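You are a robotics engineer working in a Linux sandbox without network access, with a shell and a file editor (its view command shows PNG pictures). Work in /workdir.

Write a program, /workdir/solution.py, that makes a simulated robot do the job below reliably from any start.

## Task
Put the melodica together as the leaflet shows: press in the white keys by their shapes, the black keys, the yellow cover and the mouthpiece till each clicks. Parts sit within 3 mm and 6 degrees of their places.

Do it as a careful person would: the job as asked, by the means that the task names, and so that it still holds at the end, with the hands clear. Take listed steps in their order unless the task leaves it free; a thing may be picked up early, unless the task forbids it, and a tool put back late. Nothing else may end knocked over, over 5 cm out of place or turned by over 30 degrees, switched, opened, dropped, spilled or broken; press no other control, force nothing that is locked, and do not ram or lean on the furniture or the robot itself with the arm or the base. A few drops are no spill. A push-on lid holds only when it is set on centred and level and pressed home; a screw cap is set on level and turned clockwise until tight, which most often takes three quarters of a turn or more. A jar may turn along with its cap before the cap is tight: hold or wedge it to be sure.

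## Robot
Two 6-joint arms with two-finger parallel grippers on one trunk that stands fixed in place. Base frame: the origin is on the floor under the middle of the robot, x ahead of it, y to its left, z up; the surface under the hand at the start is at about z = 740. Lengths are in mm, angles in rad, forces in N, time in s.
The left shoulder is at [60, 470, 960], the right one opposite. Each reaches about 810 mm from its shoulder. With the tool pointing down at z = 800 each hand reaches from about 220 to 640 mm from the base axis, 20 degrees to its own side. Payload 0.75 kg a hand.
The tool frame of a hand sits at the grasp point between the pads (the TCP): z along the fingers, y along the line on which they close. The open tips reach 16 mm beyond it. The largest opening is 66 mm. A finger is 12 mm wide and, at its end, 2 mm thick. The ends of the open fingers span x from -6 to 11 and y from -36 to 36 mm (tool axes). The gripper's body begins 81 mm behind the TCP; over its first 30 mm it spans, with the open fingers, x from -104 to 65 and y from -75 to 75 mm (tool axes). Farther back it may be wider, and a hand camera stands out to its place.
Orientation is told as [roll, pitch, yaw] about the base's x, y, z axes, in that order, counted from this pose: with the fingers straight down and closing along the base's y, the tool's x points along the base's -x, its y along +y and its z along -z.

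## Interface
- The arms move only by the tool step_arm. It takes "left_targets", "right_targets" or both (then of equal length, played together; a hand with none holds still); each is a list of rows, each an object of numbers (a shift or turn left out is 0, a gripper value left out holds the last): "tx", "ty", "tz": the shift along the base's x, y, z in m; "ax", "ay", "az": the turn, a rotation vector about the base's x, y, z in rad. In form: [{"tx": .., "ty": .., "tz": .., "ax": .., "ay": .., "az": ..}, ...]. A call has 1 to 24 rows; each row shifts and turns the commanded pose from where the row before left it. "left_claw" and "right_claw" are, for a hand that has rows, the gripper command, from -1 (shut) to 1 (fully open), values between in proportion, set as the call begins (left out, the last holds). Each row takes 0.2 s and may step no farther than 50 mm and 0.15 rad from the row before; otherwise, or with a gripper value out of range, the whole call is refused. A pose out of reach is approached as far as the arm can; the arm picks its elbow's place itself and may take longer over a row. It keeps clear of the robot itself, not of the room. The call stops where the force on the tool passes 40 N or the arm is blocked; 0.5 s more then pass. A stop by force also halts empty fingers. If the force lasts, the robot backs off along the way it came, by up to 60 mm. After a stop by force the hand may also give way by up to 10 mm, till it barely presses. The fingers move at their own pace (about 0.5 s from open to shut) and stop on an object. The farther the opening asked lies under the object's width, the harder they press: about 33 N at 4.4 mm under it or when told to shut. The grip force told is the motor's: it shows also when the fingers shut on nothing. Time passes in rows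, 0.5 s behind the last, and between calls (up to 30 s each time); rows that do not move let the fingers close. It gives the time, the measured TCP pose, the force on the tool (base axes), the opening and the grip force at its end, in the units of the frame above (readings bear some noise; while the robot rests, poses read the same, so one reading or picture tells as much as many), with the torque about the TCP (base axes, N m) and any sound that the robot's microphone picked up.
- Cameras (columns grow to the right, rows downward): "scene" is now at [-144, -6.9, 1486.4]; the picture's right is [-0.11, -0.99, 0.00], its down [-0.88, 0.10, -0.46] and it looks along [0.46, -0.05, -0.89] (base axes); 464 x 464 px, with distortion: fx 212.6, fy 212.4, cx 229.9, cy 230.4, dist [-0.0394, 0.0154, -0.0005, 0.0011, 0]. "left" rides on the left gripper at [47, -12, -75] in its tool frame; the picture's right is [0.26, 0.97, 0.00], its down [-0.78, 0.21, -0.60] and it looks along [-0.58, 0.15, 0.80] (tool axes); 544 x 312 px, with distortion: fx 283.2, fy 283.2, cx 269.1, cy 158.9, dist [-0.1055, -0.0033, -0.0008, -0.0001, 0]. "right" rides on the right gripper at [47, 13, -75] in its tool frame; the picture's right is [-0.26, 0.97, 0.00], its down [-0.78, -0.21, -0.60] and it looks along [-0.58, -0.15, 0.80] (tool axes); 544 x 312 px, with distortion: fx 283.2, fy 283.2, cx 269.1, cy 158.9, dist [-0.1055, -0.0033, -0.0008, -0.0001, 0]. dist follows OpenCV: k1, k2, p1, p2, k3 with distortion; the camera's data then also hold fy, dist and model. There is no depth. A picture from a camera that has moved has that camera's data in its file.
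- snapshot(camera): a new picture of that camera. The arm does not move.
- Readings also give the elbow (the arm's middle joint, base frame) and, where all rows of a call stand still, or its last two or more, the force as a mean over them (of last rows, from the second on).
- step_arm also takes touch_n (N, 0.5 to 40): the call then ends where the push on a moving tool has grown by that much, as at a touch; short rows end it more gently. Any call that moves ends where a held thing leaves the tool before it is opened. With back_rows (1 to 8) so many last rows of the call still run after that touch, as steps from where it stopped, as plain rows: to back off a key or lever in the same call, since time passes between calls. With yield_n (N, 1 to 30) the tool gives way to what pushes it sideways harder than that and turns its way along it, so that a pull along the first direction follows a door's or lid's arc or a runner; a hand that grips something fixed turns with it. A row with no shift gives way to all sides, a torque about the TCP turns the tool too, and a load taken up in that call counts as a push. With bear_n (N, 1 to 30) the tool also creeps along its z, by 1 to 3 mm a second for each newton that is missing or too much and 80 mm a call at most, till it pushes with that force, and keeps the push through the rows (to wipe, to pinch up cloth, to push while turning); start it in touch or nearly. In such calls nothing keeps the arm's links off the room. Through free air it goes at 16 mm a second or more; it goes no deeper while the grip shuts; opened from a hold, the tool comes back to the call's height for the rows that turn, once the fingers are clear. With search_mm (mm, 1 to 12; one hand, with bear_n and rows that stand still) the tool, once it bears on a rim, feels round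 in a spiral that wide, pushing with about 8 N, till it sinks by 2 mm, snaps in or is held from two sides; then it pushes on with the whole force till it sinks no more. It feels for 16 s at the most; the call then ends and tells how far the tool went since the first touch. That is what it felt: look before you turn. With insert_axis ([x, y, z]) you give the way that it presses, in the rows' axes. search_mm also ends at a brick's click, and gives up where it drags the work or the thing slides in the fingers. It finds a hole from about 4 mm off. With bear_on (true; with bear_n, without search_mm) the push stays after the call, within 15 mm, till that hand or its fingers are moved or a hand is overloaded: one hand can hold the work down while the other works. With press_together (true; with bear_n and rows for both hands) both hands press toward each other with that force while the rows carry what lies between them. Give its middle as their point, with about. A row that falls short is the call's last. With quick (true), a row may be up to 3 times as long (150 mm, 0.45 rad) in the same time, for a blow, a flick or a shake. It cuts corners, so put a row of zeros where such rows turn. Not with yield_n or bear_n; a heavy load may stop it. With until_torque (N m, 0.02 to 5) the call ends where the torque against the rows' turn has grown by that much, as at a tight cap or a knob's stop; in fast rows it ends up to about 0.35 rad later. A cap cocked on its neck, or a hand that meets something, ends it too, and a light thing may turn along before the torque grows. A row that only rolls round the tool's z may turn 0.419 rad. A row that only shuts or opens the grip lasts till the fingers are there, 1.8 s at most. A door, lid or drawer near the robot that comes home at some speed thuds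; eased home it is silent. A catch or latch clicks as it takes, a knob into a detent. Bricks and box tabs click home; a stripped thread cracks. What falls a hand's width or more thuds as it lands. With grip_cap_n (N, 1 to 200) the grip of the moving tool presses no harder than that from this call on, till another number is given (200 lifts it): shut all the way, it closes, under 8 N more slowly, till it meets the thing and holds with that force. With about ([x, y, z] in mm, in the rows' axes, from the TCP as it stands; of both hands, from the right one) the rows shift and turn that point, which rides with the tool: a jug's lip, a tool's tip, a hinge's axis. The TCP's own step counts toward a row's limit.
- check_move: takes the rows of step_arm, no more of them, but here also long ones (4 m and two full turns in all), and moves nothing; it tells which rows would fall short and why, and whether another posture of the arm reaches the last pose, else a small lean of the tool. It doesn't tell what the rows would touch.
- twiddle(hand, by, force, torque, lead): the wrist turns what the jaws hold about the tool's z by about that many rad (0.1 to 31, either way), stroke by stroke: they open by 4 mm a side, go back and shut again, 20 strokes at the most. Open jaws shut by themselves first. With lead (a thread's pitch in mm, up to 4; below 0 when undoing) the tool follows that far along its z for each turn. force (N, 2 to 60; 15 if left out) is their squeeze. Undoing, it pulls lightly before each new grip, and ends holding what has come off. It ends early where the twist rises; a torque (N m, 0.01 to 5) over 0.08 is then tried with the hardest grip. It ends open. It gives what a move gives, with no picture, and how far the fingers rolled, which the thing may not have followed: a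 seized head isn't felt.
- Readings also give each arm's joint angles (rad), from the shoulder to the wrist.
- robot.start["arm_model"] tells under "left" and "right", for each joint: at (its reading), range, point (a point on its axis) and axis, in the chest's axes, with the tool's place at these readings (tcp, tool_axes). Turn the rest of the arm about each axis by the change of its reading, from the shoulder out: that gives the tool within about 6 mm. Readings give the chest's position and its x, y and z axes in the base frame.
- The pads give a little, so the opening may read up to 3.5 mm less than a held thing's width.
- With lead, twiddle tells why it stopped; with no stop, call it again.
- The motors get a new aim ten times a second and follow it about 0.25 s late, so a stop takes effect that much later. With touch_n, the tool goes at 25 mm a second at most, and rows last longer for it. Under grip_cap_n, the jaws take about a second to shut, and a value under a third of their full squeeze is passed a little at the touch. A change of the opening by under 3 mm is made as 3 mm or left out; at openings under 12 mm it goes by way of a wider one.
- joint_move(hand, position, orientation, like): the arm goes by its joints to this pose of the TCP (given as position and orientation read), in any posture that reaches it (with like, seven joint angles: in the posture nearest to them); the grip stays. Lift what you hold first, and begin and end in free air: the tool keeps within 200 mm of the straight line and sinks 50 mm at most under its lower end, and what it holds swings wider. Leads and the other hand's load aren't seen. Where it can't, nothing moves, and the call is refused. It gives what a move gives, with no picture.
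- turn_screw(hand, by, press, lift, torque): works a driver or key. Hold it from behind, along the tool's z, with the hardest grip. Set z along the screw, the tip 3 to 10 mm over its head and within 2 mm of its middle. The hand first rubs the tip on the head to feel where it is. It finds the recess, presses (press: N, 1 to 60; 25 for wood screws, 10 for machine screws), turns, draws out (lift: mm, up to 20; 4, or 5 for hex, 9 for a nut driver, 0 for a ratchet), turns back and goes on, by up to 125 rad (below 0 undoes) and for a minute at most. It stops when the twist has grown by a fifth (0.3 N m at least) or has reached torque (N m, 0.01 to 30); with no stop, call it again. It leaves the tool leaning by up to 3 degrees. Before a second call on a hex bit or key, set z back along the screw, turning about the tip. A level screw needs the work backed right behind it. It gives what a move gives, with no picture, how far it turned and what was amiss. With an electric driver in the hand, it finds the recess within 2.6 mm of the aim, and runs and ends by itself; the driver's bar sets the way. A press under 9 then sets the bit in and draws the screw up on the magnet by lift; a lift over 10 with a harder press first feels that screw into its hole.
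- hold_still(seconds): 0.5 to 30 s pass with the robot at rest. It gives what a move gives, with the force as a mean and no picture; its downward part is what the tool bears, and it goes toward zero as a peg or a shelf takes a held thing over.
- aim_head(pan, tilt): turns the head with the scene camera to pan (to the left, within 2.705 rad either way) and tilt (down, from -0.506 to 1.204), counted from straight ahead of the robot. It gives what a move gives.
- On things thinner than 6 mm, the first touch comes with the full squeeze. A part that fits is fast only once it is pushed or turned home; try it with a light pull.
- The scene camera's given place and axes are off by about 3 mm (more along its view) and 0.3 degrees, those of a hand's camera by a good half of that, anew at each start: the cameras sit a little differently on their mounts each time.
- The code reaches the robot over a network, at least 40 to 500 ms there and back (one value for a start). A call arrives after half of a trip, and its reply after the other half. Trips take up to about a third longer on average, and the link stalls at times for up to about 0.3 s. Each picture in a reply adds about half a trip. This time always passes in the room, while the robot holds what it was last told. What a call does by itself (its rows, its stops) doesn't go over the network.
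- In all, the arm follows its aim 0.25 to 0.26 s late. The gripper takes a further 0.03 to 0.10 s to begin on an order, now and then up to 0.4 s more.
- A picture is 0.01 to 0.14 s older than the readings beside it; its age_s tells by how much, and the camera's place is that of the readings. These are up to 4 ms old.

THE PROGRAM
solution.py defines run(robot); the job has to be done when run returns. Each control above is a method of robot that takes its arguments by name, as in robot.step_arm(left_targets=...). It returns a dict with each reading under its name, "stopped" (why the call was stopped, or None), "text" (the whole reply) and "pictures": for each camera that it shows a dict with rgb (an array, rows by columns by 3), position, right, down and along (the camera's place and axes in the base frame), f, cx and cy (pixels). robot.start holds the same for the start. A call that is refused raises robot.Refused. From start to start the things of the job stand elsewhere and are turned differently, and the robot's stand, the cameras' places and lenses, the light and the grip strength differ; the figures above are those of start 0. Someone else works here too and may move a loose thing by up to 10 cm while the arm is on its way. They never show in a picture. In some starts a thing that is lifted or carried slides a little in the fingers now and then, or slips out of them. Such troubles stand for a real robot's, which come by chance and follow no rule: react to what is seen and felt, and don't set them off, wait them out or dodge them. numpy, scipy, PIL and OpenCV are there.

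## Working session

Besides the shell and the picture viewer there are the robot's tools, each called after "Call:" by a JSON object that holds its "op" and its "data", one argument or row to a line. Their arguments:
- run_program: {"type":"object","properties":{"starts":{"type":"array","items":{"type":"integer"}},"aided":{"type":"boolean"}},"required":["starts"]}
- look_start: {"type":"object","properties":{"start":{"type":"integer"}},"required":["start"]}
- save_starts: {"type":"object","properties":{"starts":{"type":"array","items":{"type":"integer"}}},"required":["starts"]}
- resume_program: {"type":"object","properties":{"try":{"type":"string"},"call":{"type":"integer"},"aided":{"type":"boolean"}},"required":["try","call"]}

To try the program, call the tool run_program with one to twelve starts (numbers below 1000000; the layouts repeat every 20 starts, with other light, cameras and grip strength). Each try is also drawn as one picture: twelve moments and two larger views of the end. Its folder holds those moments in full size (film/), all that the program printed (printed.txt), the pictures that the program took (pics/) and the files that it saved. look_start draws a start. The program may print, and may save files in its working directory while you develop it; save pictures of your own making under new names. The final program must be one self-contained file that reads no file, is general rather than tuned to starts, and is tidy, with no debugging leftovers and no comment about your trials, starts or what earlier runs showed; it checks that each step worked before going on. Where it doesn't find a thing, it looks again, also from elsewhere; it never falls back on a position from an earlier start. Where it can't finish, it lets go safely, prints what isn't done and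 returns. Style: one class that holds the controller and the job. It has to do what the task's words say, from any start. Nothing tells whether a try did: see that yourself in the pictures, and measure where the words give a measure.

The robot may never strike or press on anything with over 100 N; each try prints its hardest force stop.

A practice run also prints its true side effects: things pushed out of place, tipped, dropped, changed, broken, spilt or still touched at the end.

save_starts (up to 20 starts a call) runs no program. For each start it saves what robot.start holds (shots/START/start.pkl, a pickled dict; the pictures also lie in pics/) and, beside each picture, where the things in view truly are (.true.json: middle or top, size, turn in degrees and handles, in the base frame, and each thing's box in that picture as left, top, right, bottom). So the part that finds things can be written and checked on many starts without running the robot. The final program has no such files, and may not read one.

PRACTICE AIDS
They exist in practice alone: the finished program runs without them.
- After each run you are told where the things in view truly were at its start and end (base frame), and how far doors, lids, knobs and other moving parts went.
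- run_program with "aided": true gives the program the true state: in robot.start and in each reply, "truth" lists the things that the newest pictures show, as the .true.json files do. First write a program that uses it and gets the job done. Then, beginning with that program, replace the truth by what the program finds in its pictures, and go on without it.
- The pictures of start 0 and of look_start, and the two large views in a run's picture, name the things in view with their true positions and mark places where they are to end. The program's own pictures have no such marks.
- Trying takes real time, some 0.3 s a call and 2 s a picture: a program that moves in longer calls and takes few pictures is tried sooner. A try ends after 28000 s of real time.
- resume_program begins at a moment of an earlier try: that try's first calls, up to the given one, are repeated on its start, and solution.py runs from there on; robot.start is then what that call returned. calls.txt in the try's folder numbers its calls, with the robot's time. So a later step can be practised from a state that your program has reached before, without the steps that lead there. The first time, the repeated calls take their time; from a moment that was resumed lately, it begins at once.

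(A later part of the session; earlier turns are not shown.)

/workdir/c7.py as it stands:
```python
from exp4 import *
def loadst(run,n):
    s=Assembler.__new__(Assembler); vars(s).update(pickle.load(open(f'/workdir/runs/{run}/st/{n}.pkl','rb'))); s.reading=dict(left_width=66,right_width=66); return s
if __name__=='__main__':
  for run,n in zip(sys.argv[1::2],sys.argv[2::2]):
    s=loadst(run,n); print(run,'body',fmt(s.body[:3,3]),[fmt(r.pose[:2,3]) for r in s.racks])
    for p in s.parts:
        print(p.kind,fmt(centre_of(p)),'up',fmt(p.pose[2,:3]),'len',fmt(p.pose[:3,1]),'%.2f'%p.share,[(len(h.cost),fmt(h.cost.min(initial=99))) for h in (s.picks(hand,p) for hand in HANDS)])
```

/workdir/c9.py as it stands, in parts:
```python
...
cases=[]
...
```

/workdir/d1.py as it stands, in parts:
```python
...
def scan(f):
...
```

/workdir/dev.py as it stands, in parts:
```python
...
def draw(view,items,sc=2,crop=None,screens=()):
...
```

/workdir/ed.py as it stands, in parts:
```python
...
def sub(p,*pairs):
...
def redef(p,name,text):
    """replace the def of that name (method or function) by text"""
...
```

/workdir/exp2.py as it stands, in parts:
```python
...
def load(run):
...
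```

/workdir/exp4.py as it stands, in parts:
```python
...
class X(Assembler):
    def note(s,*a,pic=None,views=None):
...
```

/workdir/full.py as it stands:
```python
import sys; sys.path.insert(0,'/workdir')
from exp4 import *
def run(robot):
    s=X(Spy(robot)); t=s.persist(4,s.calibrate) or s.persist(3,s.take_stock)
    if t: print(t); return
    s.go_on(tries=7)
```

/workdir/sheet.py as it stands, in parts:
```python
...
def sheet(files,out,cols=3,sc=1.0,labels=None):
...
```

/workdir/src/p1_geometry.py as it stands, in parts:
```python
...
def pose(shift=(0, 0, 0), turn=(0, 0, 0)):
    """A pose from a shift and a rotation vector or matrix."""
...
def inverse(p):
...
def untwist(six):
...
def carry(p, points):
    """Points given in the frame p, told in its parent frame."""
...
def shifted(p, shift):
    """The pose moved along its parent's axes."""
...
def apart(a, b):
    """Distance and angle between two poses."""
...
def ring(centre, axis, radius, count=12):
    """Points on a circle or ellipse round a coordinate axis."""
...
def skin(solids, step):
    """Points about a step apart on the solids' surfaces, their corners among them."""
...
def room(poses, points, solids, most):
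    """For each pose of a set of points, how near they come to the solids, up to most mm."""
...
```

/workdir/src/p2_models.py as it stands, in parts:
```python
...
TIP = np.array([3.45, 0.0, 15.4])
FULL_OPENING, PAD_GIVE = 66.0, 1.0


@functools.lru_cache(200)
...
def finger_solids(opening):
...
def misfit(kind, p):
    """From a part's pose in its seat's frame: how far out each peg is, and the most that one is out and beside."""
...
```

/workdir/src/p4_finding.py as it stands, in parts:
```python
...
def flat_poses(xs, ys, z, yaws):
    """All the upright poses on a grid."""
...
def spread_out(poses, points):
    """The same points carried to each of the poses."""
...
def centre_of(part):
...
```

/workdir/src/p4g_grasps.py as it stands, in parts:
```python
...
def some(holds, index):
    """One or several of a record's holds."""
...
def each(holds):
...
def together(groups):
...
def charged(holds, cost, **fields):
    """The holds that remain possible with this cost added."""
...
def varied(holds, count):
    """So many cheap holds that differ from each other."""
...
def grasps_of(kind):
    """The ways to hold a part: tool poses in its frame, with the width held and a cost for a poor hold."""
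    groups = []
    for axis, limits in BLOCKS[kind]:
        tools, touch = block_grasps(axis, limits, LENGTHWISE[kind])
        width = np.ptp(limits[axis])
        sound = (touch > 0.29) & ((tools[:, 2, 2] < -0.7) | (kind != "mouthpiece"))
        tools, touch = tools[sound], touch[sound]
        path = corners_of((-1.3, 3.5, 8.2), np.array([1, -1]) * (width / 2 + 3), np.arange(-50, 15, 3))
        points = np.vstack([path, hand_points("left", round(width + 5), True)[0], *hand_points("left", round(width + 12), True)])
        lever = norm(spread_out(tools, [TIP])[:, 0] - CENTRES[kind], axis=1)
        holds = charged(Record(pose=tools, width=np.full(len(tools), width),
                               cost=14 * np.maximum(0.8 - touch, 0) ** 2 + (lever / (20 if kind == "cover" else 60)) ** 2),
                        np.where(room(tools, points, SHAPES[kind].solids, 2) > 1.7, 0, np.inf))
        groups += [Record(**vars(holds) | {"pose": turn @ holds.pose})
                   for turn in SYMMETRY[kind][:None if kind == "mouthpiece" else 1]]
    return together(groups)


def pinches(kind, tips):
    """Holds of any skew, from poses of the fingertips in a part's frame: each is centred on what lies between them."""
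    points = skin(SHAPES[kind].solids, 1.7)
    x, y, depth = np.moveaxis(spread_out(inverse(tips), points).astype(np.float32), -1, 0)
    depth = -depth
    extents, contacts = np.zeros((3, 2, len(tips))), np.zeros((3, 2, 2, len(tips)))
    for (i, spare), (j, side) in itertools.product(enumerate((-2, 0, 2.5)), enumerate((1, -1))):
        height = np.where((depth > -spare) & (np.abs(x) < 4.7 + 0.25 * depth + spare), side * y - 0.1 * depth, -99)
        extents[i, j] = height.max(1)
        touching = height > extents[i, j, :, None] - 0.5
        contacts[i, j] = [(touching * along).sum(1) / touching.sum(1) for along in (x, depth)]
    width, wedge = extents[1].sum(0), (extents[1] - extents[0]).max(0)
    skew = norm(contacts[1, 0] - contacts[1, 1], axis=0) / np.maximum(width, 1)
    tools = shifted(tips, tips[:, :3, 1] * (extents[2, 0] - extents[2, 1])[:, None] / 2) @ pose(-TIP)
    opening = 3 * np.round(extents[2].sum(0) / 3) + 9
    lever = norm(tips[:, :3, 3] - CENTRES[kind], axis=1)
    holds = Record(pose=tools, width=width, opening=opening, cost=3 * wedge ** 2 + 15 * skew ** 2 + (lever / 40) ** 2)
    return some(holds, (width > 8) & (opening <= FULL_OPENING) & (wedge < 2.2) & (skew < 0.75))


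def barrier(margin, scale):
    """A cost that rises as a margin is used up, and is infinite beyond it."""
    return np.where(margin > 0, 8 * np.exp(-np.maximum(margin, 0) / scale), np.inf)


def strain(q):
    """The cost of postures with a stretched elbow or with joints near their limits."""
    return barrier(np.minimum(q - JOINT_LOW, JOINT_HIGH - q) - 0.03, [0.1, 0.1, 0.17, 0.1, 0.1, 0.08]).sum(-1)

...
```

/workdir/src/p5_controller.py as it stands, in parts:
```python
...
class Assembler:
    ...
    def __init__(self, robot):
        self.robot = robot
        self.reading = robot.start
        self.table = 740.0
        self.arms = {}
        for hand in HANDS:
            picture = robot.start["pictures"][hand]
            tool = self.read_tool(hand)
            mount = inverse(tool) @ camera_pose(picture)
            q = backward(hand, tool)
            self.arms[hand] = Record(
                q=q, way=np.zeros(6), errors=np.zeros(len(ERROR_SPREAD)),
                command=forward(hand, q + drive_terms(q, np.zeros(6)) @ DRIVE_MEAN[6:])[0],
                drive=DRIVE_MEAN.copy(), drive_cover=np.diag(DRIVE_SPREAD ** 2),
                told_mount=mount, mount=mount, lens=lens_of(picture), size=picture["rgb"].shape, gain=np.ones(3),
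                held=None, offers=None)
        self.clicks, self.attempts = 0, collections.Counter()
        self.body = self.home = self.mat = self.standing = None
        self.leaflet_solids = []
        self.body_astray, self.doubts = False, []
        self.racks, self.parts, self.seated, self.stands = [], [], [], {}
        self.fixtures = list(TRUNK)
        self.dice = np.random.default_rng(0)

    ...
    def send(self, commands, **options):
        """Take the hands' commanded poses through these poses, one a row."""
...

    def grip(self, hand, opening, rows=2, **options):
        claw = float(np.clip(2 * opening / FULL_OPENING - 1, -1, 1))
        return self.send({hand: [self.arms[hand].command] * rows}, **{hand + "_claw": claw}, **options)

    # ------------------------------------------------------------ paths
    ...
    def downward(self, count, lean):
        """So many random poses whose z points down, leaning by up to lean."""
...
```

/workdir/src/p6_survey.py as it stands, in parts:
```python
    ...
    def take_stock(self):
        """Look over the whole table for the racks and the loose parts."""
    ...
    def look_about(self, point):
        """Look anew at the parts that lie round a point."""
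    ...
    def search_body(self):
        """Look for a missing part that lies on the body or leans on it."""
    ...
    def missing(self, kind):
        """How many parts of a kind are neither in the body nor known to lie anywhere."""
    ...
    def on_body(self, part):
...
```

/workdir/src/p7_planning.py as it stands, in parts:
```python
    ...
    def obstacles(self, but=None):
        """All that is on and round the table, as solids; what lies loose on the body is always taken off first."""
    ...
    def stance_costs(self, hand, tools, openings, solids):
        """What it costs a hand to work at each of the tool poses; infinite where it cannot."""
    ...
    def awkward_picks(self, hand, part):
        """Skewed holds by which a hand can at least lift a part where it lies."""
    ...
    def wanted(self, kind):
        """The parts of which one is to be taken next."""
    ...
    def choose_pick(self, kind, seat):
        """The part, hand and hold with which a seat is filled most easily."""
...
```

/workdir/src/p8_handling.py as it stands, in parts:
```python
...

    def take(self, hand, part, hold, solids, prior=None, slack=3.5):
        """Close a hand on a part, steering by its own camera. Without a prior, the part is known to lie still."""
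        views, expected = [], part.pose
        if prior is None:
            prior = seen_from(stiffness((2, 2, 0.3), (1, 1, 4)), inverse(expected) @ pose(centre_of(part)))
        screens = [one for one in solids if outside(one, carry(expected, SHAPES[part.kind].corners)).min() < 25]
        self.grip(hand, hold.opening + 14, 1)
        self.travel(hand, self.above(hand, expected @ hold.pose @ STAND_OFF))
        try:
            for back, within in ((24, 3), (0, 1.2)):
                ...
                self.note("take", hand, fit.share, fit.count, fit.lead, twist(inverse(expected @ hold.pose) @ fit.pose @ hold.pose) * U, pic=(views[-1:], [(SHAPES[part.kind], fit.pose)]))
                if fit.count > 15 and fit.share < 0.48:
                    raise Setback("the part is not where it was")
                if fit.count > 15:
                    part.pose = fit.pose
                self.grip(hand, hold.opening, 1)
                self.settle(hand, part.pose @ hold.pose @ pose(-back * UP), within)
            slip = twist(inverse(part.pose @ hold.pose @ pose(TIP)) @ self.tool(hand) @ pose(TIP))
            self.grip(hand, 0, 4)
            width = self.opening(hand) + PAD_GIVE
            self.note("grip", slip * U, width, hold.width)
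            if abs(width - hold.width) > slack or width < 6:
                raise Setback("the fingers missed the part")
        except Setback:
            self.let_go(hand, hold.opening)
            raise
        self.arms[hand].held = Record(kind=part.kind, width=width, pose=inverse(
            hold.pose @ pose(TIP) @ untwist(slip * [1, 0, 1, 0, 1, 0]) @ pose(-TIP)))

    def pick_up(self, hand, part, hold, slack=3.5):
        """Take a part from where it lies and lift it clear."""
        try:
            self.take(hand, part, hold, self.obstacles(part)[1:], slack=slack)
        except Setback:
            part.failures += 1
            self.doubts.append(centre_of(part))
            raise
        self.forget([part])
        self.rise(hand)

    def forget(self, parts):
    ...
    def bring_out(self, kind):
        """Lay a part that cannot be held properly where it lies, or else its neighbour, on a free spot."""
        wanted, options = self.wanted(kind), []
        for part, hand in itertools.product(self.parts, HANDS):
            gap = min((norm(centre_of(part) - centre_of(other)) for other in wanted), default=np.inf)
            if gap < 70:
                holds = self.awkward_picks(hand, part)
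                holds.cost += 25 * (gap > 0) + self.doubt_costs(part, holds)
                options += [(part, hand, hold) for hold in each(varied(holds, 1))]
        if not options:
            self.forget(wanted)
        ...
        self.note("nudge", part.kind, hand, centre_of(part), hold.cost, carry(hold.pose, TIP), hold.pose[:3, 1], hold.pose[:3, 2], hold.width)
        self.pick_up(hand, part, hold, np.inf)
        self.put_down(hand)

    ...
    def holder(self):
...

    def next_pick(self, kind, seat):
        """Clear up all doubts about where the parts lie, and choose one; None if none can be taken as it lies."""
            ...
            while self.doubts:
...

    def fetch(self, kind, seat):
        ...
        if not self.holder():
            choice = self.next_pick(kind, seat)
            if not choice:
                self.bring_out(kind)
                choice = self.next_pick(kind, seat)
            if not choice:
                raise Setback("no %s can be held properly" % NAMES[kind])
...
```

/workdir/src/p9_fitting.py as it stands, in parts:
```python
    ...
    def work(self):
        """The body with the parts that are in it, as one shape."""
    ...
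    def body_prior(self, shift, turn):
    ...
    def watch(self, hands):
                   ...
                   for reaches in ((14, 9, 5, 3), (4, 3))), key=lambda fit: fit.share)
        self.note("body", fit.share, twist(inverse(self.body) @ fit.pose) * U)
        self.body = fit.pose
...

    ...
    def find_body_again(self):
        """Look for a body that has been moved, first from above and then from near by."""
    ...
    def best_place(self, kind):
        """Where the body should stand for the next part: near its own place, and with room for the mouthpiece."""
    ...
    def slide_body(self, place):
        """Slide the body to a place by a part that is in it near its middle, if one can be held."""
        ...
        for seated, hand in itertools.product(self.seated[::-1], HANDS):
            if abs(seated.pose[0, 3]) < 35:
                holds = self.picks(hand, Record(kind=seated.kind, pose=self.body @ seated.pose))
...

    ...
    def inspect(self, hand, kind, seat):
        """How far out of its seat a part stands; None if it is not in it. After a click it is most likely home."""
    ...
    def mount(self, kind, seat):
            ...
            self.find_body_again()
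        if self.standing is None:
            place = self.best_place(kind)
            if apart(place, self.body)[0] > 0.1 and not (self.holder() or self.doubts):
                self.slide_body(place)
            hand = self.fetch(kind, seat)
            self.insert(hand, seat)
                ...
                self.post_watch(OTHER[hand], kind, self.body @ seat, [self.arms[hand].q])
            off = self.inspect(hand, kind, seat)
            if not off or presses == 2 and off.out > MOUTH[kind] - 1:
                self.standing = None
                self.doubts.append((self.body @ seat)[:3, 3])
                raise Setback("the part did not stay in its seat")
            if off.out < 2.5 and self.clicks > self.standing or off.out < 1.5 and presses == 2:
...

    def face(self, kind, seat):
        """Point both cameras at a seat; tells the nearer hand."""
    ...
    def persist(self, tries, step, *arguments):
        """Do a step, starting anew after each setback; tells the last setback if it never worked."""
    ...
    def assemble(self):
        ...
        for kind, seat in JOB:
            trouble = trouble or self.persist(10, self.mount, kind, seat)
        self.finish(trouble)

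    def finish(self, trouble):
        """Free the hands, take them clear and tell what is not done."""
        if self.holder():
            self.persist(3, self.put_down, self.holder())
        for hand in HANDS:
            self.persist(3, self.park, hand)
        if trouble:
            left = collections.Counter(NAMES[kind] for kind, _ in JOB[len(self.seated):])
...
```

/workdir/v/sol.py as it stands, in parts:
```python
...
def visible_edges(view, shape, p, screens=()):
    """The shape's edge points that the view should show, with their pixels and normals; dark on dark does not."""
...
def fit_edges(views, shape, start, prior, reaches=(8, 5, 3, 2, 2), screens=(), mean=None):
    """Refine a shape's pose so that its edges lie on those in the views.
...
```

```bash
cd /workdir && cp -r src /tmp/src_bak1 && PYTHONPATH=. python - <<'E'
from ed import *
sub('p4g','''        holds = charged(Record(pose=tools, width=np.full(len(tools), width),
                               cost=14 * np.maximum(0.8 - touch, 0) ** 2 + (lever / (20 if kind == "cover" else 60)) ** 2),
                        np.where(room(tools, points, SHAPES[kind].solids, 2) > 1.7, 0, np.inf))
''','''        free = room(tools, points, SHAPES[kind].solids, 2) > 1.7
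        for peg in PEGS.get(kind, ()):
            free &= room(inverse(tools), ring((*peg, -PEG_LENGTH), 2, 2), finger_solids(round(width)), 3) > 2
        holds = some(Record(pose=tools, width=np.full(len(tools), width),
                            cost=14 * np.maximum(0.8 - touch, 0) ** 2 + (lever / (20 if kind == "cover" else 60)) ** 2), free)
''')
redef('p4g','pinches','''
def pinches(kind, tips):
    """Holds of any skew, from poses of the fingertips in a part's frame: each is centred on what lies between them.

    Between two parallel faces, a skewed hold only turns the part; elsewhere it may squeeze it out.
    """
    points = skin(SHAPES[kind].solids, 1.7)
    x, y, depth = np.moveaxis(spread_out(inverse(tips), points).astype(np.float32) * np.float32([1, 1, -1]), -1, 0)
    extents, contacts = np.zeros((3, 2, len(tips))), np.zeros((2, len(tips), 3))
    for (i, spare), (j, side) in itertools.product(enumerate((-2, 0, 2.5)), enumerate((1, -1))):
        height = np.where((depth > -spare) & (np.abs(x) < 4.7 + 0.25 * depth + spare), side * y - 0.1 * depth, -99)
        extents[i, j] = height.max(1)
        if not spare:
            touching = height > extents[i, j, :, None] - 0.5
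            contacts[j] = touching @ points / touching.sum(1)[:, None]
    width, wedge, span = extents[1].sum(0), (extents[1] - extents[0]).max(0), contacts[0] - contacts[1]
    skew = norm(np.cross(span, tips[:, :3, 1]), axis=1) / np.maximum(width, 1)
    parallel = np.zeros(len(tips), bool)
    for axis, limits in BLOCKS[kind]:
        low, high = np.array(limits).T + np.outer((1, -1), np.where(np.arange(3) == LENGTHWISE[kind], 3, -0.5))
        parallel |= ((contacts > low) & (contacts < high)).all((0, 2)) & (np.abs(span[:, axis]) > np.ptp(limits[axis]) - 0.6)
    tools = shifted(tips, tips[:, :3, 1] * (extents[2, 0] - extents[2, 1])[:, None] / 2) @ pose(-TIP)
    opening = 3 * np.round(extents[2].sum(0) / 3) + 9
    on_peg = (contacts[..., 2].min(0) < -0.7) & (kind in PEGS)
    cost = np.where(parallel, 1.5 * wedge ** 2 + 5 * skew ** 2, 1 + 4 * wedge ** 2 + 15 * skew ** 2 + 10 * on_peg)
    holds = Record(pose=tools, width=width, opening=opening, cost=cost + (norm(tips[:, :3, 3] - CENTRES[kind], axis=1) / 40) ** 2)
    return some(holds, (width > 8) & (opening <= FULL_OPENING) & (wedge < 2.2 + 0.6 * parallel) & (skew < 0.75))
''')
sub('p9','''        self.note("body", fit.share''','''        if fit.share < 0.7:
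            others = [fit_edges(views, self.work(), start, reaches=(9, 5, 3), screens=screens, **self.body_prior(6, 2))
                      for start in self.body @ flat_poses([0], (-13, -6, 6, 13), 0, [0])]
            fit = max([fit] + [other for other in others if other.share > fit.share + 0.05], key=lambda fit: fit.share)
        self.note("body", fit.share''')
sub('p8','''    def take(self, hand, part, hold, solids, prior=None, slack=3.5):
        """Close a hand on a part, steering by its own camera. Without a prior, the part is known to lie still."""''',
'''    def take(self, hand, part, hold, solids, prior=None, gently=False):
        """Close a hand on a part, steering by its own camera. Without a prior, the part is known to lie still."""''',
'''            self.grip(hand, 0, 4)
            width''','''            self.grip(hand, 0, 9 if gently else 4, GENTLE_GRIP if gently else FULL_GRIP)
            width''',
'''abs(width - hold.width) > slack or width < 6''','''abs(width - hold.width) > 3.5 and not gently or width < 6''',
'''    def pick_up(self, hand, part, hold, slack=3.5):''','''    def pick_up(self, hand, part, hold, gently=False):''',
'''slack=slack)''','''gently=gently)''',
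'''self.pick_up(hand, part, hold, np.inf)''','''self.pick_up(hand, part, hold, gently=True)''')
sub('p5','''    def grip(self, hand, opening, rows=2, **options):
        claw = float(np.clip(2 * opening / FULL_OPENING - 1, -1, 1))
        return self.send({hand: [self.arms[hand].command] * rows}, **{hand + "_claw": claw}, **options)
''','''    def grip(self, hand, opening, rows=2, force=FULL_GRIP):
        options = {hand + "_claw": float(np.clip(2 * opening / FULL_OPENING - 1, -1, 1))}
        if force != self.arms[hand].grip_force:
            options["grip_cap_n"] = self.arms[hand].grip_force = force
        return self.send({hand: [self.arms[hand].command] * rows}, **options)
''','''held=None, offers=None)''','''held=None, grip_force=FULL_GRIP, offers=None)''')
sub('p2','''FULL_OPENING, PAD_GIVE = 66.0, 1.0
''','''FULL_OPENING, PAD_GIVE = 66.0, 1.0
GENTLE_GRIP, FULL_GRIP = 7, 200
''')
redef('p8','next_pick','''
    def clear_doubts(self, kind):
        """Look again wherever parts may have moved, and for those that are missing."""
        if self.doubts or not self.wanted(kind):
            self.forget([part for part in self.parts if self.on_body(part)])
            while self.doubts:
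                self.look_about(self.doubts.pop())
            if max(map(self.missing, SHAPES)) > 0:
                self.search_body()
            if not self.wanted(kind):
                self.take_stock()
''')
sub('p8','''            choice = self.next_pick(kind, seat)
            if not choice:
                self.bring_out(kind)
                choice = self.next_pick(kind, seat)
''','''            choice = self.choose_pick(kind, seat)
            if not choice:
                self.bring_out(kind)
                self.clear_doubts(kind)
                choice = self.choose_pick(kind, seat)
''')
sub('p9','''        if self.standing is None:
            place = self.best_place(kind)
            if apart(place, self.body)[0] > 0.1 and not (self.holder() or self.doubts):
                self.slide_body(place)
''','''        if self.standing is None and not self.holder():
            self.clear_doubts(kind)
            started = [part for part in self.parts if part.kind == kind and self.in_seat(part, seat)]
            self.forget(started)
            self.standing = self.clicks if started else None
        if self.standing is None:
            if not self.holder():
                self.slide_body(self.best_place(kind))
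''','''            off = self.inspect(hand, kind, seat)
            if not off or''','''            off = self.inspect(hand, kind, seat)
            if not off:
                self.find_body_again()
                off = self.inspect(self.face(kind, seat), kind, seat)
            if not off or''',
'''    def face(self, kind, seat):''','''    def in_seat(self, part, seat):
        """Whether a part that was found as a loose one is in fact started in the seat."""
        offs = [misfit(part.kind, p) for p in inverse(self.body @ seat) @ part.pose @ SYMMETRY[part.kind]]
        return any(off.out < STARTED and off.beside < 3 for off in offs)

    def face(self, kind, seat):''',
'''            if abs(seated.pose[0, 3]) < 35:''','''            if abs(seated.pose[0, 3]) < 35 and apart(place, self.body)[0] > 0.1:''')
E
cat > e2.py <<'E'
from c9 import *
for run,n in (('031_start19',1154),('028_start7',917),('031_start36',1486),('031_start28',1385)):
    s=loadst(run,n); p=max((p for p in s.parts if p.kind=='black'),key=lambda p:p.pose[0,3]); cases.append((run,s,p))
for k,s,p in cases:
    t=time.time(); H=s.awkward_picks('left',p); print(k,fmt(centre_of(p)),fmt(p.pose[:3,1]),len(H.cost),'%.1fs'%(time.time()-t))
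    for h in each(varied(H,2)): print('   ',fmt((h.cost,carry(h.pose,TIP),h.pose[:3,1],h.pose[:3,2],h.width,h.opening)),'tipz',fmt(carry(p.pose@h.pose,TIP)[2]-740))
E
head -20 exp3.py | cut -c1-200; python e2.py
```

```text
from dev import *
import traceback
U=np.array([1,1,1,57.3,57.3,57.3])
class Spy:
    def __init__(s,r): s.r=r; s.start=r.start; s.Refused=r.Refused; s.f=open('texts.txt','w'); s.n=0; s.things={}
    def __getattr__(s,k):
        def f(**kw):
            o=getattr(s.r,k)(**kw); s.n+=1
            if o.get('truth'):
                s.truth=o['truth']
                for t in o['truth']: s.things[t['name'],tuple(np.round(np.array(t['centre'])/3))]=t
            s.f.write('#%d %s %s\n%s\n'%(s.n,k,{a:(len(b) if 'targets' in a else b) for a,b in kw.items()},o['text'] if k!='snapshot' else '')); s.f.flush(); return o
        return f
def im(v): return v.rgb[:,:,::-1].copy()
def loadscan(k):
    d=pickle.load(open(sorted(glob.glob(f'/workdir/runs/*_start{k}/scan.pkl'))[-1],'rb')); s=Assembler.__new__(Assembler); vars(s).update(d['state'])
    s.reading=dict(left_width=66,right_width=66); s.stands={}; s.clicks=0
    for a in s.arms.values(): a.offers=None; a.size=(312,544,3)
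    if 'over' in d: s.mark_out([d['over']]); s.leaflet_solids=[placed(LEAFLET,s.leaflet)]; s.fixtures+=s.leaflet_solids
    s.standing=None; s.doubts=[]; s.body_astray=False
027_start0 [706.1 407.6 747.6] [0.6 -0.8 -0.0] 67 5.0s
    (4.83 [2.2 -6.8 10.8] [0.2 -0.3 0.9] [-0.7 0.6 0.3] 23.57 36.00) tipz 9.32
    (6.73 [-0.2 13.7 10.3] [0.4 -0.0 0.9] [-0.7 0.6 0.3] 22.36 33.00) tipz 6.59
027_start0 [620.4 262.3 757.6] [0.3 0.9 0.1] 98 3.4s
    (3.07 [-0.1 -9.4 15.2] [-0.1 1.0 0.2] [0.9 0.1 -0.3] 49.58 60.00) tipz 21.14
    (3.19 [6.7 -6.4 21.3] [0.1 -1.0 0.0] [0.9 0.1 -0.4] 43.31 54.00) tipz 21.91
027_start7 [703.9 301.5 747.5] [0.3 -0.9 -0.1] 20 2.8s
    (13.88 [-0.5 -13.6 9.7] [0.0 -0.6 0.8] [-0.6 0.6 0.5] 30.42 42.00) tipz 7.94
    (14.08 [2.9 -6.0 13.1] [0.1 0.7 -0.7] [-0.6 0.6 0.5] 35.09 48.00) tipz 9.97
11 [556.0 284.9 750.5] [-0.0 1.0 -0.0] 60 3.5s
    (3.43 [1.5 32.4 2.4] [0.1 0.1 1.0] [-0.9 -0.4 0.1] 11.78 27.00) tipz 11.86
    (6.40 [-4.3 31.9 1.2] [-0.1 -0.1 -1.0] [-0.9 -0.4 0.1] 12.11 30.00) tipz 6.03
15 [200.6 274.1 744.5] [-0.4 -0.9 -0.0] 0 3.4s
031_start19 [696.0 202.7 743.7] [-0.1 1.0 -0.0] 7 2.1s
    (15.94 [1.5 20.1 10.6] [-0.1 -0.5 0.8] [-0.8 -0.4 -0.3] 29.04 39.00) tipz 5.18
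    (20.91 [3.9 -27.4 4.2] [0.1 0.6 -0.8] [-0.7 -0.5 -0.5] 22.27 36.00) tipz 7.55
028_start7 [704.1 300.9 748.0] [0.3 -0.9 -0.1] 23 2.8s
    (14.25 [4.4 -0.3 12.4] [-0.0 -0.5 0.9] [-0.7 0.6 0.4] 27.17 42.00) tipz 11.73
    (15.44 [4.2 -11.2 11.6] [-0.0 -0.4 0.9] [-0.4 0.8 0.4] 25.73 36.00) tipz 12.32
031_start36 [710.9 345.4 743.5] [0.2 -1.0 0.0] 11 2.9s
    (15.26 [1.3 -11.1 17.6] [-0.0 -0.9 -0.4] [-0.6 -0.3 0.7] 51.27 63.00) tipz 4.41
    (17.12 [4.7 28.8 13.6] [0.1 -0.5 0.8] [-0.8 0.5 0.4] 14.55 36.00) tipz 8.06
031_start28 [739.6 244.3 742.8] [0.8 -0.6 0.0] 4 1.4s
    (7.69 [4.4 -13.6 5.9] [0.0 0.0 1.0] [-0.7 0.8 -0.0] 20.48 39.00) tipz 7.18
    (10.78 [4.5 -16.0 6.5] [-0.1 0.0 1.0] [-0.6 0.8 -0.1] 20.63 39.00) tipz 7.21
```

```bash
cd /workdir && PYTHONPATH=. python - <<'E'
from ed import *
redef('p7','awkward_picks','''
    def awkward_picks(self, hand, part):
        """Skewed holds by which a hand can at least lift a part where it lies: random ones, and others near the best."""
        solids, groups = self.obstacles(part), []
        tips = shifted(self.downward(30000, 1.35), centre_of(part) + 8 * UP)
        cost = self.stance_costs(hand, tips @ pose(-TIP), 30, solids[:1] + self.fixtures)
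        if np.isinf(cost.min()):
            return some(grasps_of(part.kind), [])
        odds = np.exp(-cost / 4)
        tips = self.dice.choice(tips, 7000, p=odds / odds.sum())
        tips[:, :3, 3] = carry(part.pose, self.dice.choice(skin(SHAPES[part.kind].solids, 1.7), len(tips)))
        for scale in (1, 1, 0.5, 0.5, 0):
            holds = together([pinches(part.kind, inverse(part.pose) @ chunk) for chunk in np.array_split(tips, 30)])
            groups.append(charged(holds, self.stance_costs(hand, part.pose @ holds.pose, holds.opening, solids)))
            best = varied(together(groups), 15)
            if not len(best.cost):
                break
            steps = self.dice.normal(0, scale * np.array([2, 0, 2, 0.08, 0.08, 0.12]), (80, 6))
            tips = (part.pose @ best.pose[:, None] @ pose(TIP) @ [untwist(step) for step in steps]).reshape(-1, 4, 4)
        return best
''')
E
cat >> e2.py <<'E'
ims=[]
for k,s,p in cases[2:]:
    d=pickle.load(open(f'runs/{k}/scan.pkl' if isinstance(k,str) else f'runs/020_start{k}/scan.pkl','rb'))
    v=max(d['views'],key=lambda v:len(visible_edges(v,SHAPES['black'],p.pose).points)/norm(v.pose[:3,3]-p.pose[:3,3])**2)
    ims.append(draw(v,[(SHAPES['black'],p.pose)],1.6,(330,260)))
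sheet(ims,'v/a.png',4,1,[str(c[0]) for c in cases[2:]])
E
python e2.py
```

```text
027_start0 [706.1 407.6 747.6] [0.6 -0.8 -0.0] 15 11.3s
    (3.27 [1.6 0.1 10.7] [0.2 -0.2 0.9] [-0.7 0.7 0.3] 22.71 33.00) tipz 8.58
    (3.50 [1.9 -2.2 10.9] [-0.2 0.3 -0.9] [-0.7 0.6 0.4] 23.46 36.00) tipz 8.84
027_start0 [620.4 262.3 757.6] [0.3 0.9 0.1] 15 9.4s
    (2.15 [0.5 -30.4 9.3] [0.4 -0.0 0.9] [0.8 -0.5 -0.4] 22.12 33.00) tipz 13.62
    (2.23 [1.5 -5.4 15.9] [0.2 -1.0 -0.1] [0.9 0.2 -0.4] 49.18 63.00) tipz 21.17
027_start7 [703.9 301.5 747.5] [0.3 -0.9 -0.1] 15 8.8s
    (5.81 [-0.9 -19.8 -2.8] [0.1 1.0 -0.2] [-0.8 0.2 0.6] 15.34 39.00) tipz 10.61
    (7.86 [0.8 -20.5 -1.7] [-0.0 -1.0 0.2] [-0.6 0.2 0.8] 15.42 36.00) tipz 12.14
11 [556.0 284.9 750.5] [-0.0 1.0 -0.0] 15 8.5s
    (2.89 [-0.2 34.2 2.1] [0.1 -0.1 -1.0] [-1.0 -0.2 -0.1] 11.87 30.00) tipz 10.15
    (3.01 [-0.6 35.2 5.5] [-0.0 0.1 1.0] [-1.0 0.0 -0.0] 11.71 21.00) tipz 9.83
15 [200.6 274.1 744.5] [-0.4 -0.9 -0.0] 15 8.6s
    (1.82 [2.2 -8.6 9.9] [-0.0 -0.9 -0.4] [-0.8 0.2 -0.5] 52.35 63.00) tipz 6.86
    (3.58 [3.1 -7.4 8.0] [-0.1 0.9 0.4] [-0.8 0.2 -0.6] 52.10 63.00) tipz 7.68
031_start19 [696.0 202.7 743.7] [-0.1 1.0 -0.0] 15 9.0s
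    (9.27 [4.0 23.9 10.5] [0.0 0.5 -0.9] [-0.7 -0.6 -0.3] 14.00 36.00) tipz 7.63
    (9.33 [4.2 -1.7 8.3] [-0.0 0.5 -0.9] [-0.7 -0.6 -0.3] 26.06 39.00) tipz 7.90
028_start7 [704.1 300.9 748.0] [0.3 -0.9 -0.1] 15 9.3s
    (7.25 [-0.2 -22.6 -0.2] [0.1 -0.9 0.4] [-0.8 0.2 0.6] 17.99 36.00) tipz 11.00
    (7.82 [4.6 -18.0 9.8] [0.0 -0.4 0.9] [-0.5 0.8 0.4] 24.18 36.00) tipz 13.54
031_start36 [710.9 345.4 743.5] [0.2 -1.0 0.0] 15 10.2s
    (5.30 [3.1 -7.5 20.5] [0.0 1.0 0.1] [-0.8 -0.1 0.6] 48.65 63.00) tipz 6.07
    (8.45 [3.3 2.2 11.7] [0.1 -0.5 0.9] [-0.7 0.6 0.4] 26.66 39.00) tipz 6.70
031_start28 [739.6 244.3 742.8] [0.8 -0.6 0.0] 15 12.0s
    (6.19 [5.0 -22.8 5.8] [0.0 -0.0 1.0] [-0.6 0.8 0.0] 20.51 39.00) tipz 7.69
    (7.18 [3.8 -23.8 6.2] [-0.0 0.0 -1.0] [-0.8 0.6 0.0] 20.49 39.00) tipz 6.53
```

View /workdir/v/a.png

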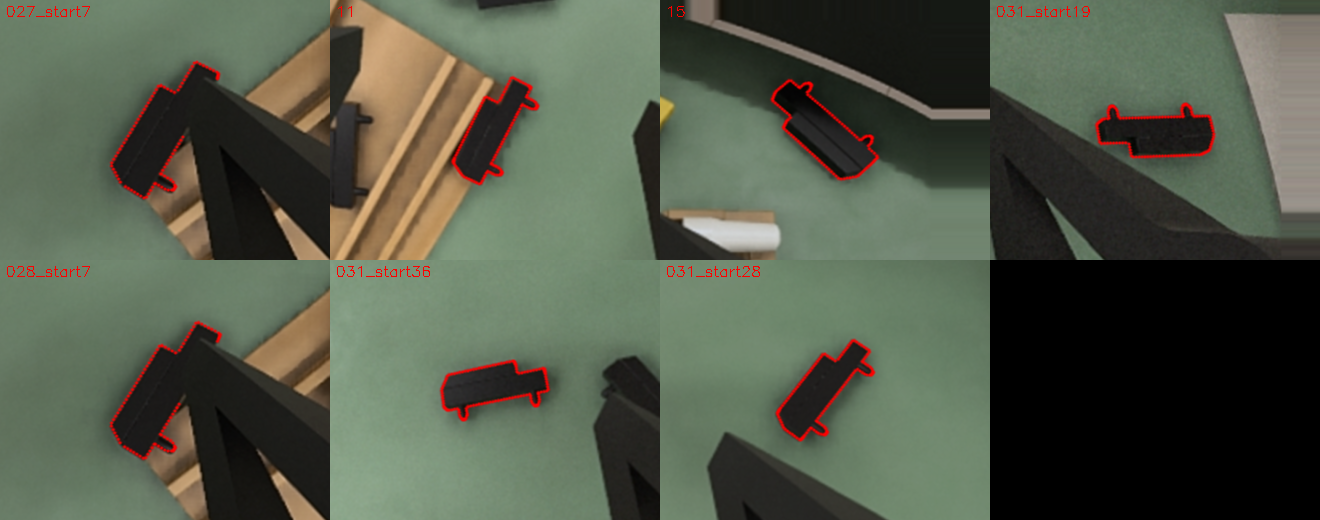

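```bash
cd /workdir && PYTHONPATH=. python - <<'E'
from ed import *
sub('p4g','''    on_peg = (contacts[..., 2].min(0) < -0.7) & (kind in PEGS)
''','''    on_peg = sum((norm((contacts - (*peg, -5)) / (4.5, 4.5, 8), axis=-1) < 1).any(0) for peg in PEGS.get(kind, ()))
''')
sub('p9','''            trouble = trouble or self.persist(10, self.mount, kind, seat)
        self.finish(trouble)
''','''            trouble = trouble or self.persist(10, self.mount, kind, seat)
        self.finish(trouble)
''','''            self.persist(3, self.put_down, self.holder())
        for hand''','''            self.persist(3, self.put_down, self.holder())
        if not trouble and apart(self.body, self.home)[0] > 40:
            self.persist(1, self.slide_body, self.best_place("mouthpiece"))
        for hand''')
E
python e2.py 2>&1 | grep -A2 start7; sed -i 's/s.go_on(tries=7)/s.go_on(tries=6)/' full.py; cp full.py solution.py
```

```text
027_start7 [703.9 301.5 747.5] [0.3 -0.9 -0.1] 15 9.3s
    (5.81 [-0.9 -19.8 -2.8] [0.1 1.0 -0.2] [-0.8 0.2 0.6] 15.34 39.00) tipz 10.61
    (7.80 [5.6 -19.3 9.9] [-0.0 -0.5 0.9] [-0.4 0.8 0.4] 23.68 36.00) tipz 14.23
--
028_start7 [704.1 300.9 748.0] [0.3 -0.9 -0.1] 15 9.8s
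    (7.25 [-0.2 -22.6 -0.2] [0.1 -0.9 0.4] [-0.8 0.2 0.6] 17.99 36.00) tipz 11.00
    (7.82 [4.6 -18.0 9.8] [0.0 -0.4 0.9] [-0.5 0.8 0.4] 24.18 36.00) tipz 13.54
```

Call:
{"op": "run_program", "data": {
  "starts": [59,56,42,44]
}}

```text
start 59: the program ran to its end; ended at 2451 s after 1473 calls; force stops 4, the hardest at 40 N; side effects: none; picture: runs/032_start59/film.png
truly, at the start (base frame, mm): melodica body middle [452.0, 28.0, 758.0], turned -70.0 degrees; white melodica key middle [292.0, -387.0, 758.0], turned -95.0 degrees; white melodica key middle [322.0, -259.0, 758.0], turned -89.0 degrees; white melodica key middle [435.0, -353.0, 758.0], turned -95.0 degrees; white melodica key middle [369.0, -502.0, 750.0], turned -92.0 degrees; white melodica key middle [299.0, -297.0, 758.0], turned -95.0 degrees; white melodica key middle [431.0, -398.0, 758.0], turned -95.0 degrees; white melodica key middle [454.0, -190.0, 750.0], turned 87.0 degrees; white melodica key middle [296.0, -342.0, 758.0], turned -95.0 degrees; white melodica key middle [614.0, -477.0, 750.0], turned -59.0 degrees; white melodica key middle [439.0, -308.0, 758.0], turned -95.0 degrees; black melodica key middle [310.0, 425.0, 745.0], turned -116.0 degrees; black melodica key middle [426.0, 326.0, 763.0], turned -89.0 degrees; black melodica key middle [427.0, 281.0, 763.0], turned -89.0 degrees; black melodica key middle [428.0, 236.0, 763.0], turned -89.0 degrees; black melodica key middle [538.0, 374.0, 763.0], turned 129.0 degrees
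truly, at the end (base frame, mm): melodica body middle [511.0, -14.0, 758.0], turned -70.0 degrees; white melodica key middle [470.0, 74.0, 766.0], turned -70.0 degrees; white melodica key middle [500.0, -6.0, 765.0], turned -70.0 degrees; white melodica key middle [515.0, -46.0, 765.0], turned -70.0 degrees; white melodica key middle [523.0, -67.0, 766.0], turned -70.0 degrees; white melodica key middle [508.0, -26.0, 766.0], turned -70.0 degrees; white melodica key middle [530.0, -87.0, 765.0], turned -70.0 degrees; white melodica key middle [537.0, -107.0, 766.0], turned -70.0 degrees; white melodica key middle [493.0, 14.0, 765.0], turned -70.0 degrees; white melodica key middle [478.0, 54.0, 766.0], turned -70.0 degrees; white melodica key middle [485.0, 34.0, 765.0], turned -70.0 degrees; black melodica key middle [533.0, -28.0, 770.0], turned -70.0 degrees; black melodica key middle [518.0, 12.0, 770.0], turned -70.0 degrees; black melodica key middle [503.0, 52.0, 770.0], turned -70.0 degrees; black melodica key middle [496.0, 72.0, 770.0], turned -70.0 degrees; black melodica key middle [525.0, -8.0, 770.0], turned -70.0 degrees
Stopped: the part did not go home. Not in place: 1 x mouthpiece.

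start 56: the program ran to its end; ended at 1663 s after 923 calls; force stops 0; side effects: melodica white on the floor; picture: runs/032_start56/film.png
truly, at the start (base frame, mm): melodica body middle [493.0, -29.0, 758.0], turned 73.0 degrees; white melodica key middle [392.0, -413.0, 758.0], turned -88.0 degrees; white melodica key middle [388.0, -278.0, 758.0], turned -88.0 degrees; white melodica key middle [530.0, -364.0, 758.0], turned -88.0 degrees; white melodica key middle [496.0, -564.0, 750.0], turned 4.0 degrees; white melodica key middle [389.0, -323.0, 758.0], turned -88.0 degrees; white melodica key middle [532.0, -409.0, 758.0], turned -88.0 degrees; white melodica key middle [556.0, -272.0, 758.0], turned -96.0 degrees; white melodica key middle [391.0, -368.0, 758.0], turned -88.0 degrees; white melodica key middle [591.0, -509.0, 751.0], turned -88.0 degrees; white melodica key middle [529.0, -319.0, 758.0], turned -88.0 degrees; black melodica key middle [476.0, 426.0, 745.0], turned -23.0 degrees; black melodica key middle [472.0, 287.0, 763.0], turned -92.0 degrees; black melodica key middle [470.0, 242.0, 763.0], turned -92.0 degrees; black melodica key middle [469.0, 197.0, 763.0], turned -92.0 degrees; black melodica key middle [690.0, 245.0, 745.0], turned -50.0 degrees
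truly, at the end (base frame, mm): melodica body middle [482.0, -35.0, 758.0], turned 73.0 degrees; white melodica key middle [485.0, -47.0, 766.0], turned 73.0 degrees; white melodica key middle [473.0, -88.0, 766.0], turned 73.0 degrees; white melodica key middle [460.0, -130.0, 765.0], turned 73.0 degrees; white melodica key middle [466.0, -109.0, 766.0], turned 73.0 degrees; white melodica key middle [532.0, -409.0, 758.0], turned -88.0 degrees; white melodica key middle [498.0, -6.0, 766.0], turned 73.0 degrees; white melodica key middle [479.0, -68.0, 766.0], turned 73.0 degrees; white melodica key middle [492.0, -27.0, 766.0], turned 73.0 degrees; white melodica key middle [529.0, -319.0, 758.0], turned -88.0 degrees; black melodica key middle [476.0, 426.0, 745.0], turned -23.0 degrees; black melodica key middle [472.0, 287.0, 763.0], turned -92.0 degrees; black melodica key middle [470.0, 242.0, 763.0], turned -92.0 degrees; black melodica key middle [469.0, 197.0, 763.0], turned -92.0 degrees; black melodica key middle [690.0, 245.0, 745.0], turned -50.0 degrees; black melodica key middle [705.0, 336.0, 745.0], turned 11.0 degrees
Stopped: no white key is within reach. Not in place: 3 x white key, 7 x black key, 1 x cover, 1 x mouthpiece.

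start 42: the program ran to its end; ended at 1697 s after 1151 calls; force stops 0; side effects: none; picture: runs/032_start42/film.png
truly, at the start (base frame, mm): melodica body middle [503.0, -18.0, 758.0], turned -90.0 degrees; white melodica key middle [398.0, -378.0, 758.0], turned -90.0 degrees; white melodica key middle [398.0, -243.0, 758.0], turned -90.0 degrees; white melodica key middle [538.0, -333.0, 758.0], turned -90.0 degrees; white melodica key middle [394.0, -439.0, 758.0], turned -74.0 degrees; white melodica key middle [398.0, -288.0, 758.0], turned -90.0 degrees; white melodica key middle [538.0, -378.0, 758.0], turned -90.0 degrees; white melodica key middle [519.0, -200.0, 750.0], turned 92.0 degrees; white melodica key middle [398.0, -333.0, 758.0], turned -90.0 degrees; white melodica key middle [615.0, -485.0, 750.0], turned 81.0 degrees; white melodica key middle [538.0, -288.0, 758.0], turned -90.0 degrees; black melodica key middle [595.0, 381.0, 748.0], turned 147.0 degrees; black melodica key middle [390.0, 335.0, 745.0], turned -175.0 degrees; black melodica key middle [582.0, 265.0, 763.0], turned -123.0 degrees; black melodica key middle [525.0, 242.0, 750.0], turned -48.0 degrees; black melodica key middle [461.0, 416.0, 745.0], turned -58.0 degrees
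truly, at the end (base frame, mm): melodica body middle [497.0, -29.0, 758.0], turned -87.0 degrees; white melodica key middle [487.0, 3.0, 765.0], turned -87.0 degrees; white melodica key middle [488.0, -19.0, 765.0], turned -87.0 degrees; white melodica key middle [494.0, -126.0, 766.0], turned -87.0 degrees; white melodica key middle [484.0, 67.0, 766.0], turned -87.0 degrees; white melodica key middle [485.0, 46.0, 765.0], turned -87.0 degrees; white melodica key middle [489.0, -40.0, 766.0], turned -87.0 degrees; white melodica key middle [486.0, 24.0, 766.0], turned -87.0 degrees; white melodica key middle [492.0, -83.0, 766.0], turned -87.0 degrees; white melodica key middle [493.0, -104.0, 766.0], turned -87.0 degrees; white melodica key middle [490.0, -61.0, 766.0], turned -87.0 degrees; black melodica key middle [511.0, -7.0, 770.0], turned -87.0 degrees; black melodica key middle [513.0, -50.0, 770.0], turned -87.0 degrees; black melodica key middle [507.0, 58.0, 770.0], turned -87.0 degrees; black melodica key middle [516.0, -114.0, 770.0], turned -87.0 degrees; black melodica key middle [512.0, -28.0, 770.0], turned -87.0 degrees
All parts are in place.

start 44: the program ran to its end; ended at 2541 s after 1566 calls; force stops 0; side effects: none; picture: runs/032_start44/film.png
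truly, at the start (base frame, mm): melodica body middle [404.0, -94.0, 758.0], turned 81.0 degrees; white melodica key middle [295.0, -464.0, 758.0], turned -91.0 degrees; white melodica key middle [297.0, -329.0, 758.0], turned -91.0 degrees; white melodica key middle [435.0, -421.0, 758.0], turned -91.0 degrees; white melodica key middle [294.0, -509.0, 758.0], turned -91.0 degrees; white melodica key middle [296.0, -374.0, 758.0], turned -91.0 degrees; white melodica key middle [435.0, -466.0, 758.0], turned -91.0 degrees; white melodica key middle [437.0, -331.0, 758.0], turned -91.0 degrees; white melodica key middle [296.0, -419.0, 758.0], turned -91.0 degrees; white melodica key middle [464.0, -528.0, 758.0], turned 99.0 degrees; white melodica key middle [436.0, -376.0, 758.0], turned -91.0 degrees; black melodica key middle [307.0, 283.0, 745.0], turned 33.0 degrees; black melodica key middle [417.0, 281.0, 763.0], turned -98.0 degrees; black melodica key middle [369.0, 237.0, 747.0], turned -180.0 degrees; black melodica key middle [435.0, 108.0, 745.0], turned 69.0 degrees; black melodica key middle [448.0, 341.0, 750.0], turned 179.0 degrees
truly, at the end (base frame, mm): melodica body middle [395.0, -131.0, 758.0], turned 80.0 degrees; white melodica key middle [412.0, -80.0, 765.0], turned 80.0 degrees; white melodica key middle [404.0, -122.0, 766.0], turned 80.0 degrees; white melodica key middle [420.0, -38.0, 766.0], turned 80.0 degrees; white melodica key middle [397.0, -165.0, 766.0], turned 80.0 degrees; white melodica key middle [416.0, -59.0, 766.0], turned 80.0 degrees; white melodica key middle [400.0, -143.0, 766.0], turned 80.0 degrees; white melodica key middle [393.0, -186.0, 765.0], turned 80.0 degrees; white melodica key middle [385.0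, -228.0, 765.0], turned 80.0 degrees; white melodica key middle [389.0, -207.0, 765.0], turned 80.0 degrees; white melodica key middle [408.0, -101.0, 766.0], turned 80.0 degrees; black melodica key middle [376.0, -150.0, 770.0], turned 80.0 degrees; black melodica key middle [364.0, -213.0, 770.0], turned 80.0 degrees; black melodica key middle [391.0, -65.0, 770.0], turned 80.0 degrees; black melodica key middle [384.0, -108.0, 770.0], turned 80.0 degrees; black melodica key middle [395.0, -44.0, 770.0], turned 80.0 degrees
Stopped: the fingers missed the part. Not in place: 1 x cover, 1 x mouthpiece.
```

```bash
cd /workdir && python summ.py 032 x
```

```text
032_start42 [stock] |0#122:Lgg..7,(7)12! |1#176:Mgg.7,12! |2#220:Rgg.7,12! |3#266:Lgg............7,(7)12! |4#339:Mg..7,12! |5#371:Mg...7,12,(6)12! |6#415:Rg..7,12! |7#446:Lg..7,12,12,(7)12,17! |8#490:M<#498 part is not where it was> |8#498:[about]Mggg..7,12! |9#574:Rg...7,12,(6)12! |10#620:bg..7,(4)12! |11#661:bg...7,(4)12!(1) |12#706:bgg..7,(4)12! |13#764:bgg......7,(5)12!(1) |14#828:bgg..7,(4)12! |15#886:bgg..7,(5)12!(1) |16#946:bgg...7,12,(4)12! |17#1006:cg.7,12! |18#1036:mg.....7,12,(1?0.05)[again](2?0.12)<#1094 part did not stay in its seat> |18#1094:[about]mg..7,12,7,12! |19#1149: #1149 t1686
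032_start44 <#61 pictures of body do not agree>[stock] |0#187:Lg.7,12,(6)12! |1#225:Mg..12! |2#253:Rg...7,12! |3#287:Lg..12,(5)12! |4#325:Mg....7,12! |5#358:Mg...7,12! |6#389:Rg...7,12! |7#424:Lg..12,(5)12! |8#461:Mg..12! |9#489:Rg.......7,12,.7,12,17,12,(7)12! |10#546:bgg....7,12,(3)12! |11#610:[slide][again]bgg..7,12,(5)12! |12#694:bg<#709 fingers missed part> |12#709:[about]bgg.....................7,12,17! |13#802:bgg..7,12,(2)12!(1) |14#860:bgg..7,12,(2)12!(1) |15#920:bg<#934 fingers missed part> |15#934:[about]bg<#960 fingers missed part> |15#960:[about]bg<#986 fingers missed part> |15#986:[about]bgg..12! |16#1045:bg<#1059 fingers missed part> |16#1059:[about]bgg..7,12,12,17,(3)12! |17#1129:cg<#1140 fingers missed part> |17#1140:[about]cg<#1166 fingers missed part> |17#1166:[about][search][stock]cg<#1279 fingers missed part> |17#1279:[about][search][stock]<#1377 no cover is within reach> |17#1377:[search][stock]<#1466 no cover is within reach> |17#1466:[search][stock]cg<#1565 fingers missed part> |17#1565: #1565 t2538
032_start56 [stock] |0#127:Lg..7,12,12,(6)12! |1#168:Mg..7,12! |2#198:Rg..7,12! |3#228:Lg..7,12,(6)12! |4#268:Mg....7,12,17,(4)12! |5#315:Mgg..7,12,(4)12! |6#377:Rgg..7,12,17,(5)12! |7#436:Lg<#452 part could not be set from that hold> |7#452:[about][search][stock]<#552 no white key is within reach> |7#552:[search][stock]Lg<#650 fingers missed part> |7#650:[about][search][stock]<#748 no white key is within reach> |7#748:[search][stock]<#832 no white key is within reach> |7#832:[search][stock]<#922 no white key is within reach> |7#922: #922 t1629
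032_start59 [stock] |0#127:Lgg..7,12,(6)12! |1#189:Mg......7,12! |2#230:Rg...7,12! |3#264:Lgg...12,(8)12! |4#324:Mg..7,12! |5#357:Mg..........7,12! |6#402:Rg..7,12! |7#434:Lg..12,(7)12,17! |8#475:Mg.......7,12! |9#516:Rg....7,12,12,(7)12,17! |10#566:bg.....7,12! |11#603:bg..............7,12!(1) |12#653:bg........7,12! |13#693:bg...7,(4)12!(1) |14#739:bgg...7,(5)12!(3)12,17,23,30,(3)<#812 part did not go home> |14#812: |15#816:bgg..7,(6)12! |16#877:[nudge]g[about]bgg...7,(4)12!(1) |17#968:cg..7,12,......7,12,17,12,(2)12,17,23!(1) |18#1030:[slide][again]mg..7,12,7,12,^17,^23,^30,(6)g7,^12,^17,^23,^30,(5)g7,^12,^17,^23,^30,(4)<#1155 part did not go home> |18#1155:(4)g7,^12,^17,^23,^30,(8?0.27)[again](4)g7,^12,^17,^23,^30,(4)<#1231 part did not go home> |18#1231:(4)g7,^12,^17,^23,^30,(5)g7,12,^17,^23,^30,(5)<#1290 part did not go home> |18#1290:(4)g7,^12,^17,^23,^30,(5)g7,^12,^17,^23,^30,(5)<#1351 part did not go home> |18#1351:(4)g7,^12,^17,^23,^30,(4)g7,^12,^17,^23,^30,(4)<#1412 part did not go home> |18#1412:(4)g7,^12,^17,^23,^30,(5)g7,^12,^17,^23,^30,(4)<#1471 part did not go home> |18#1471: #1471 t2441
```

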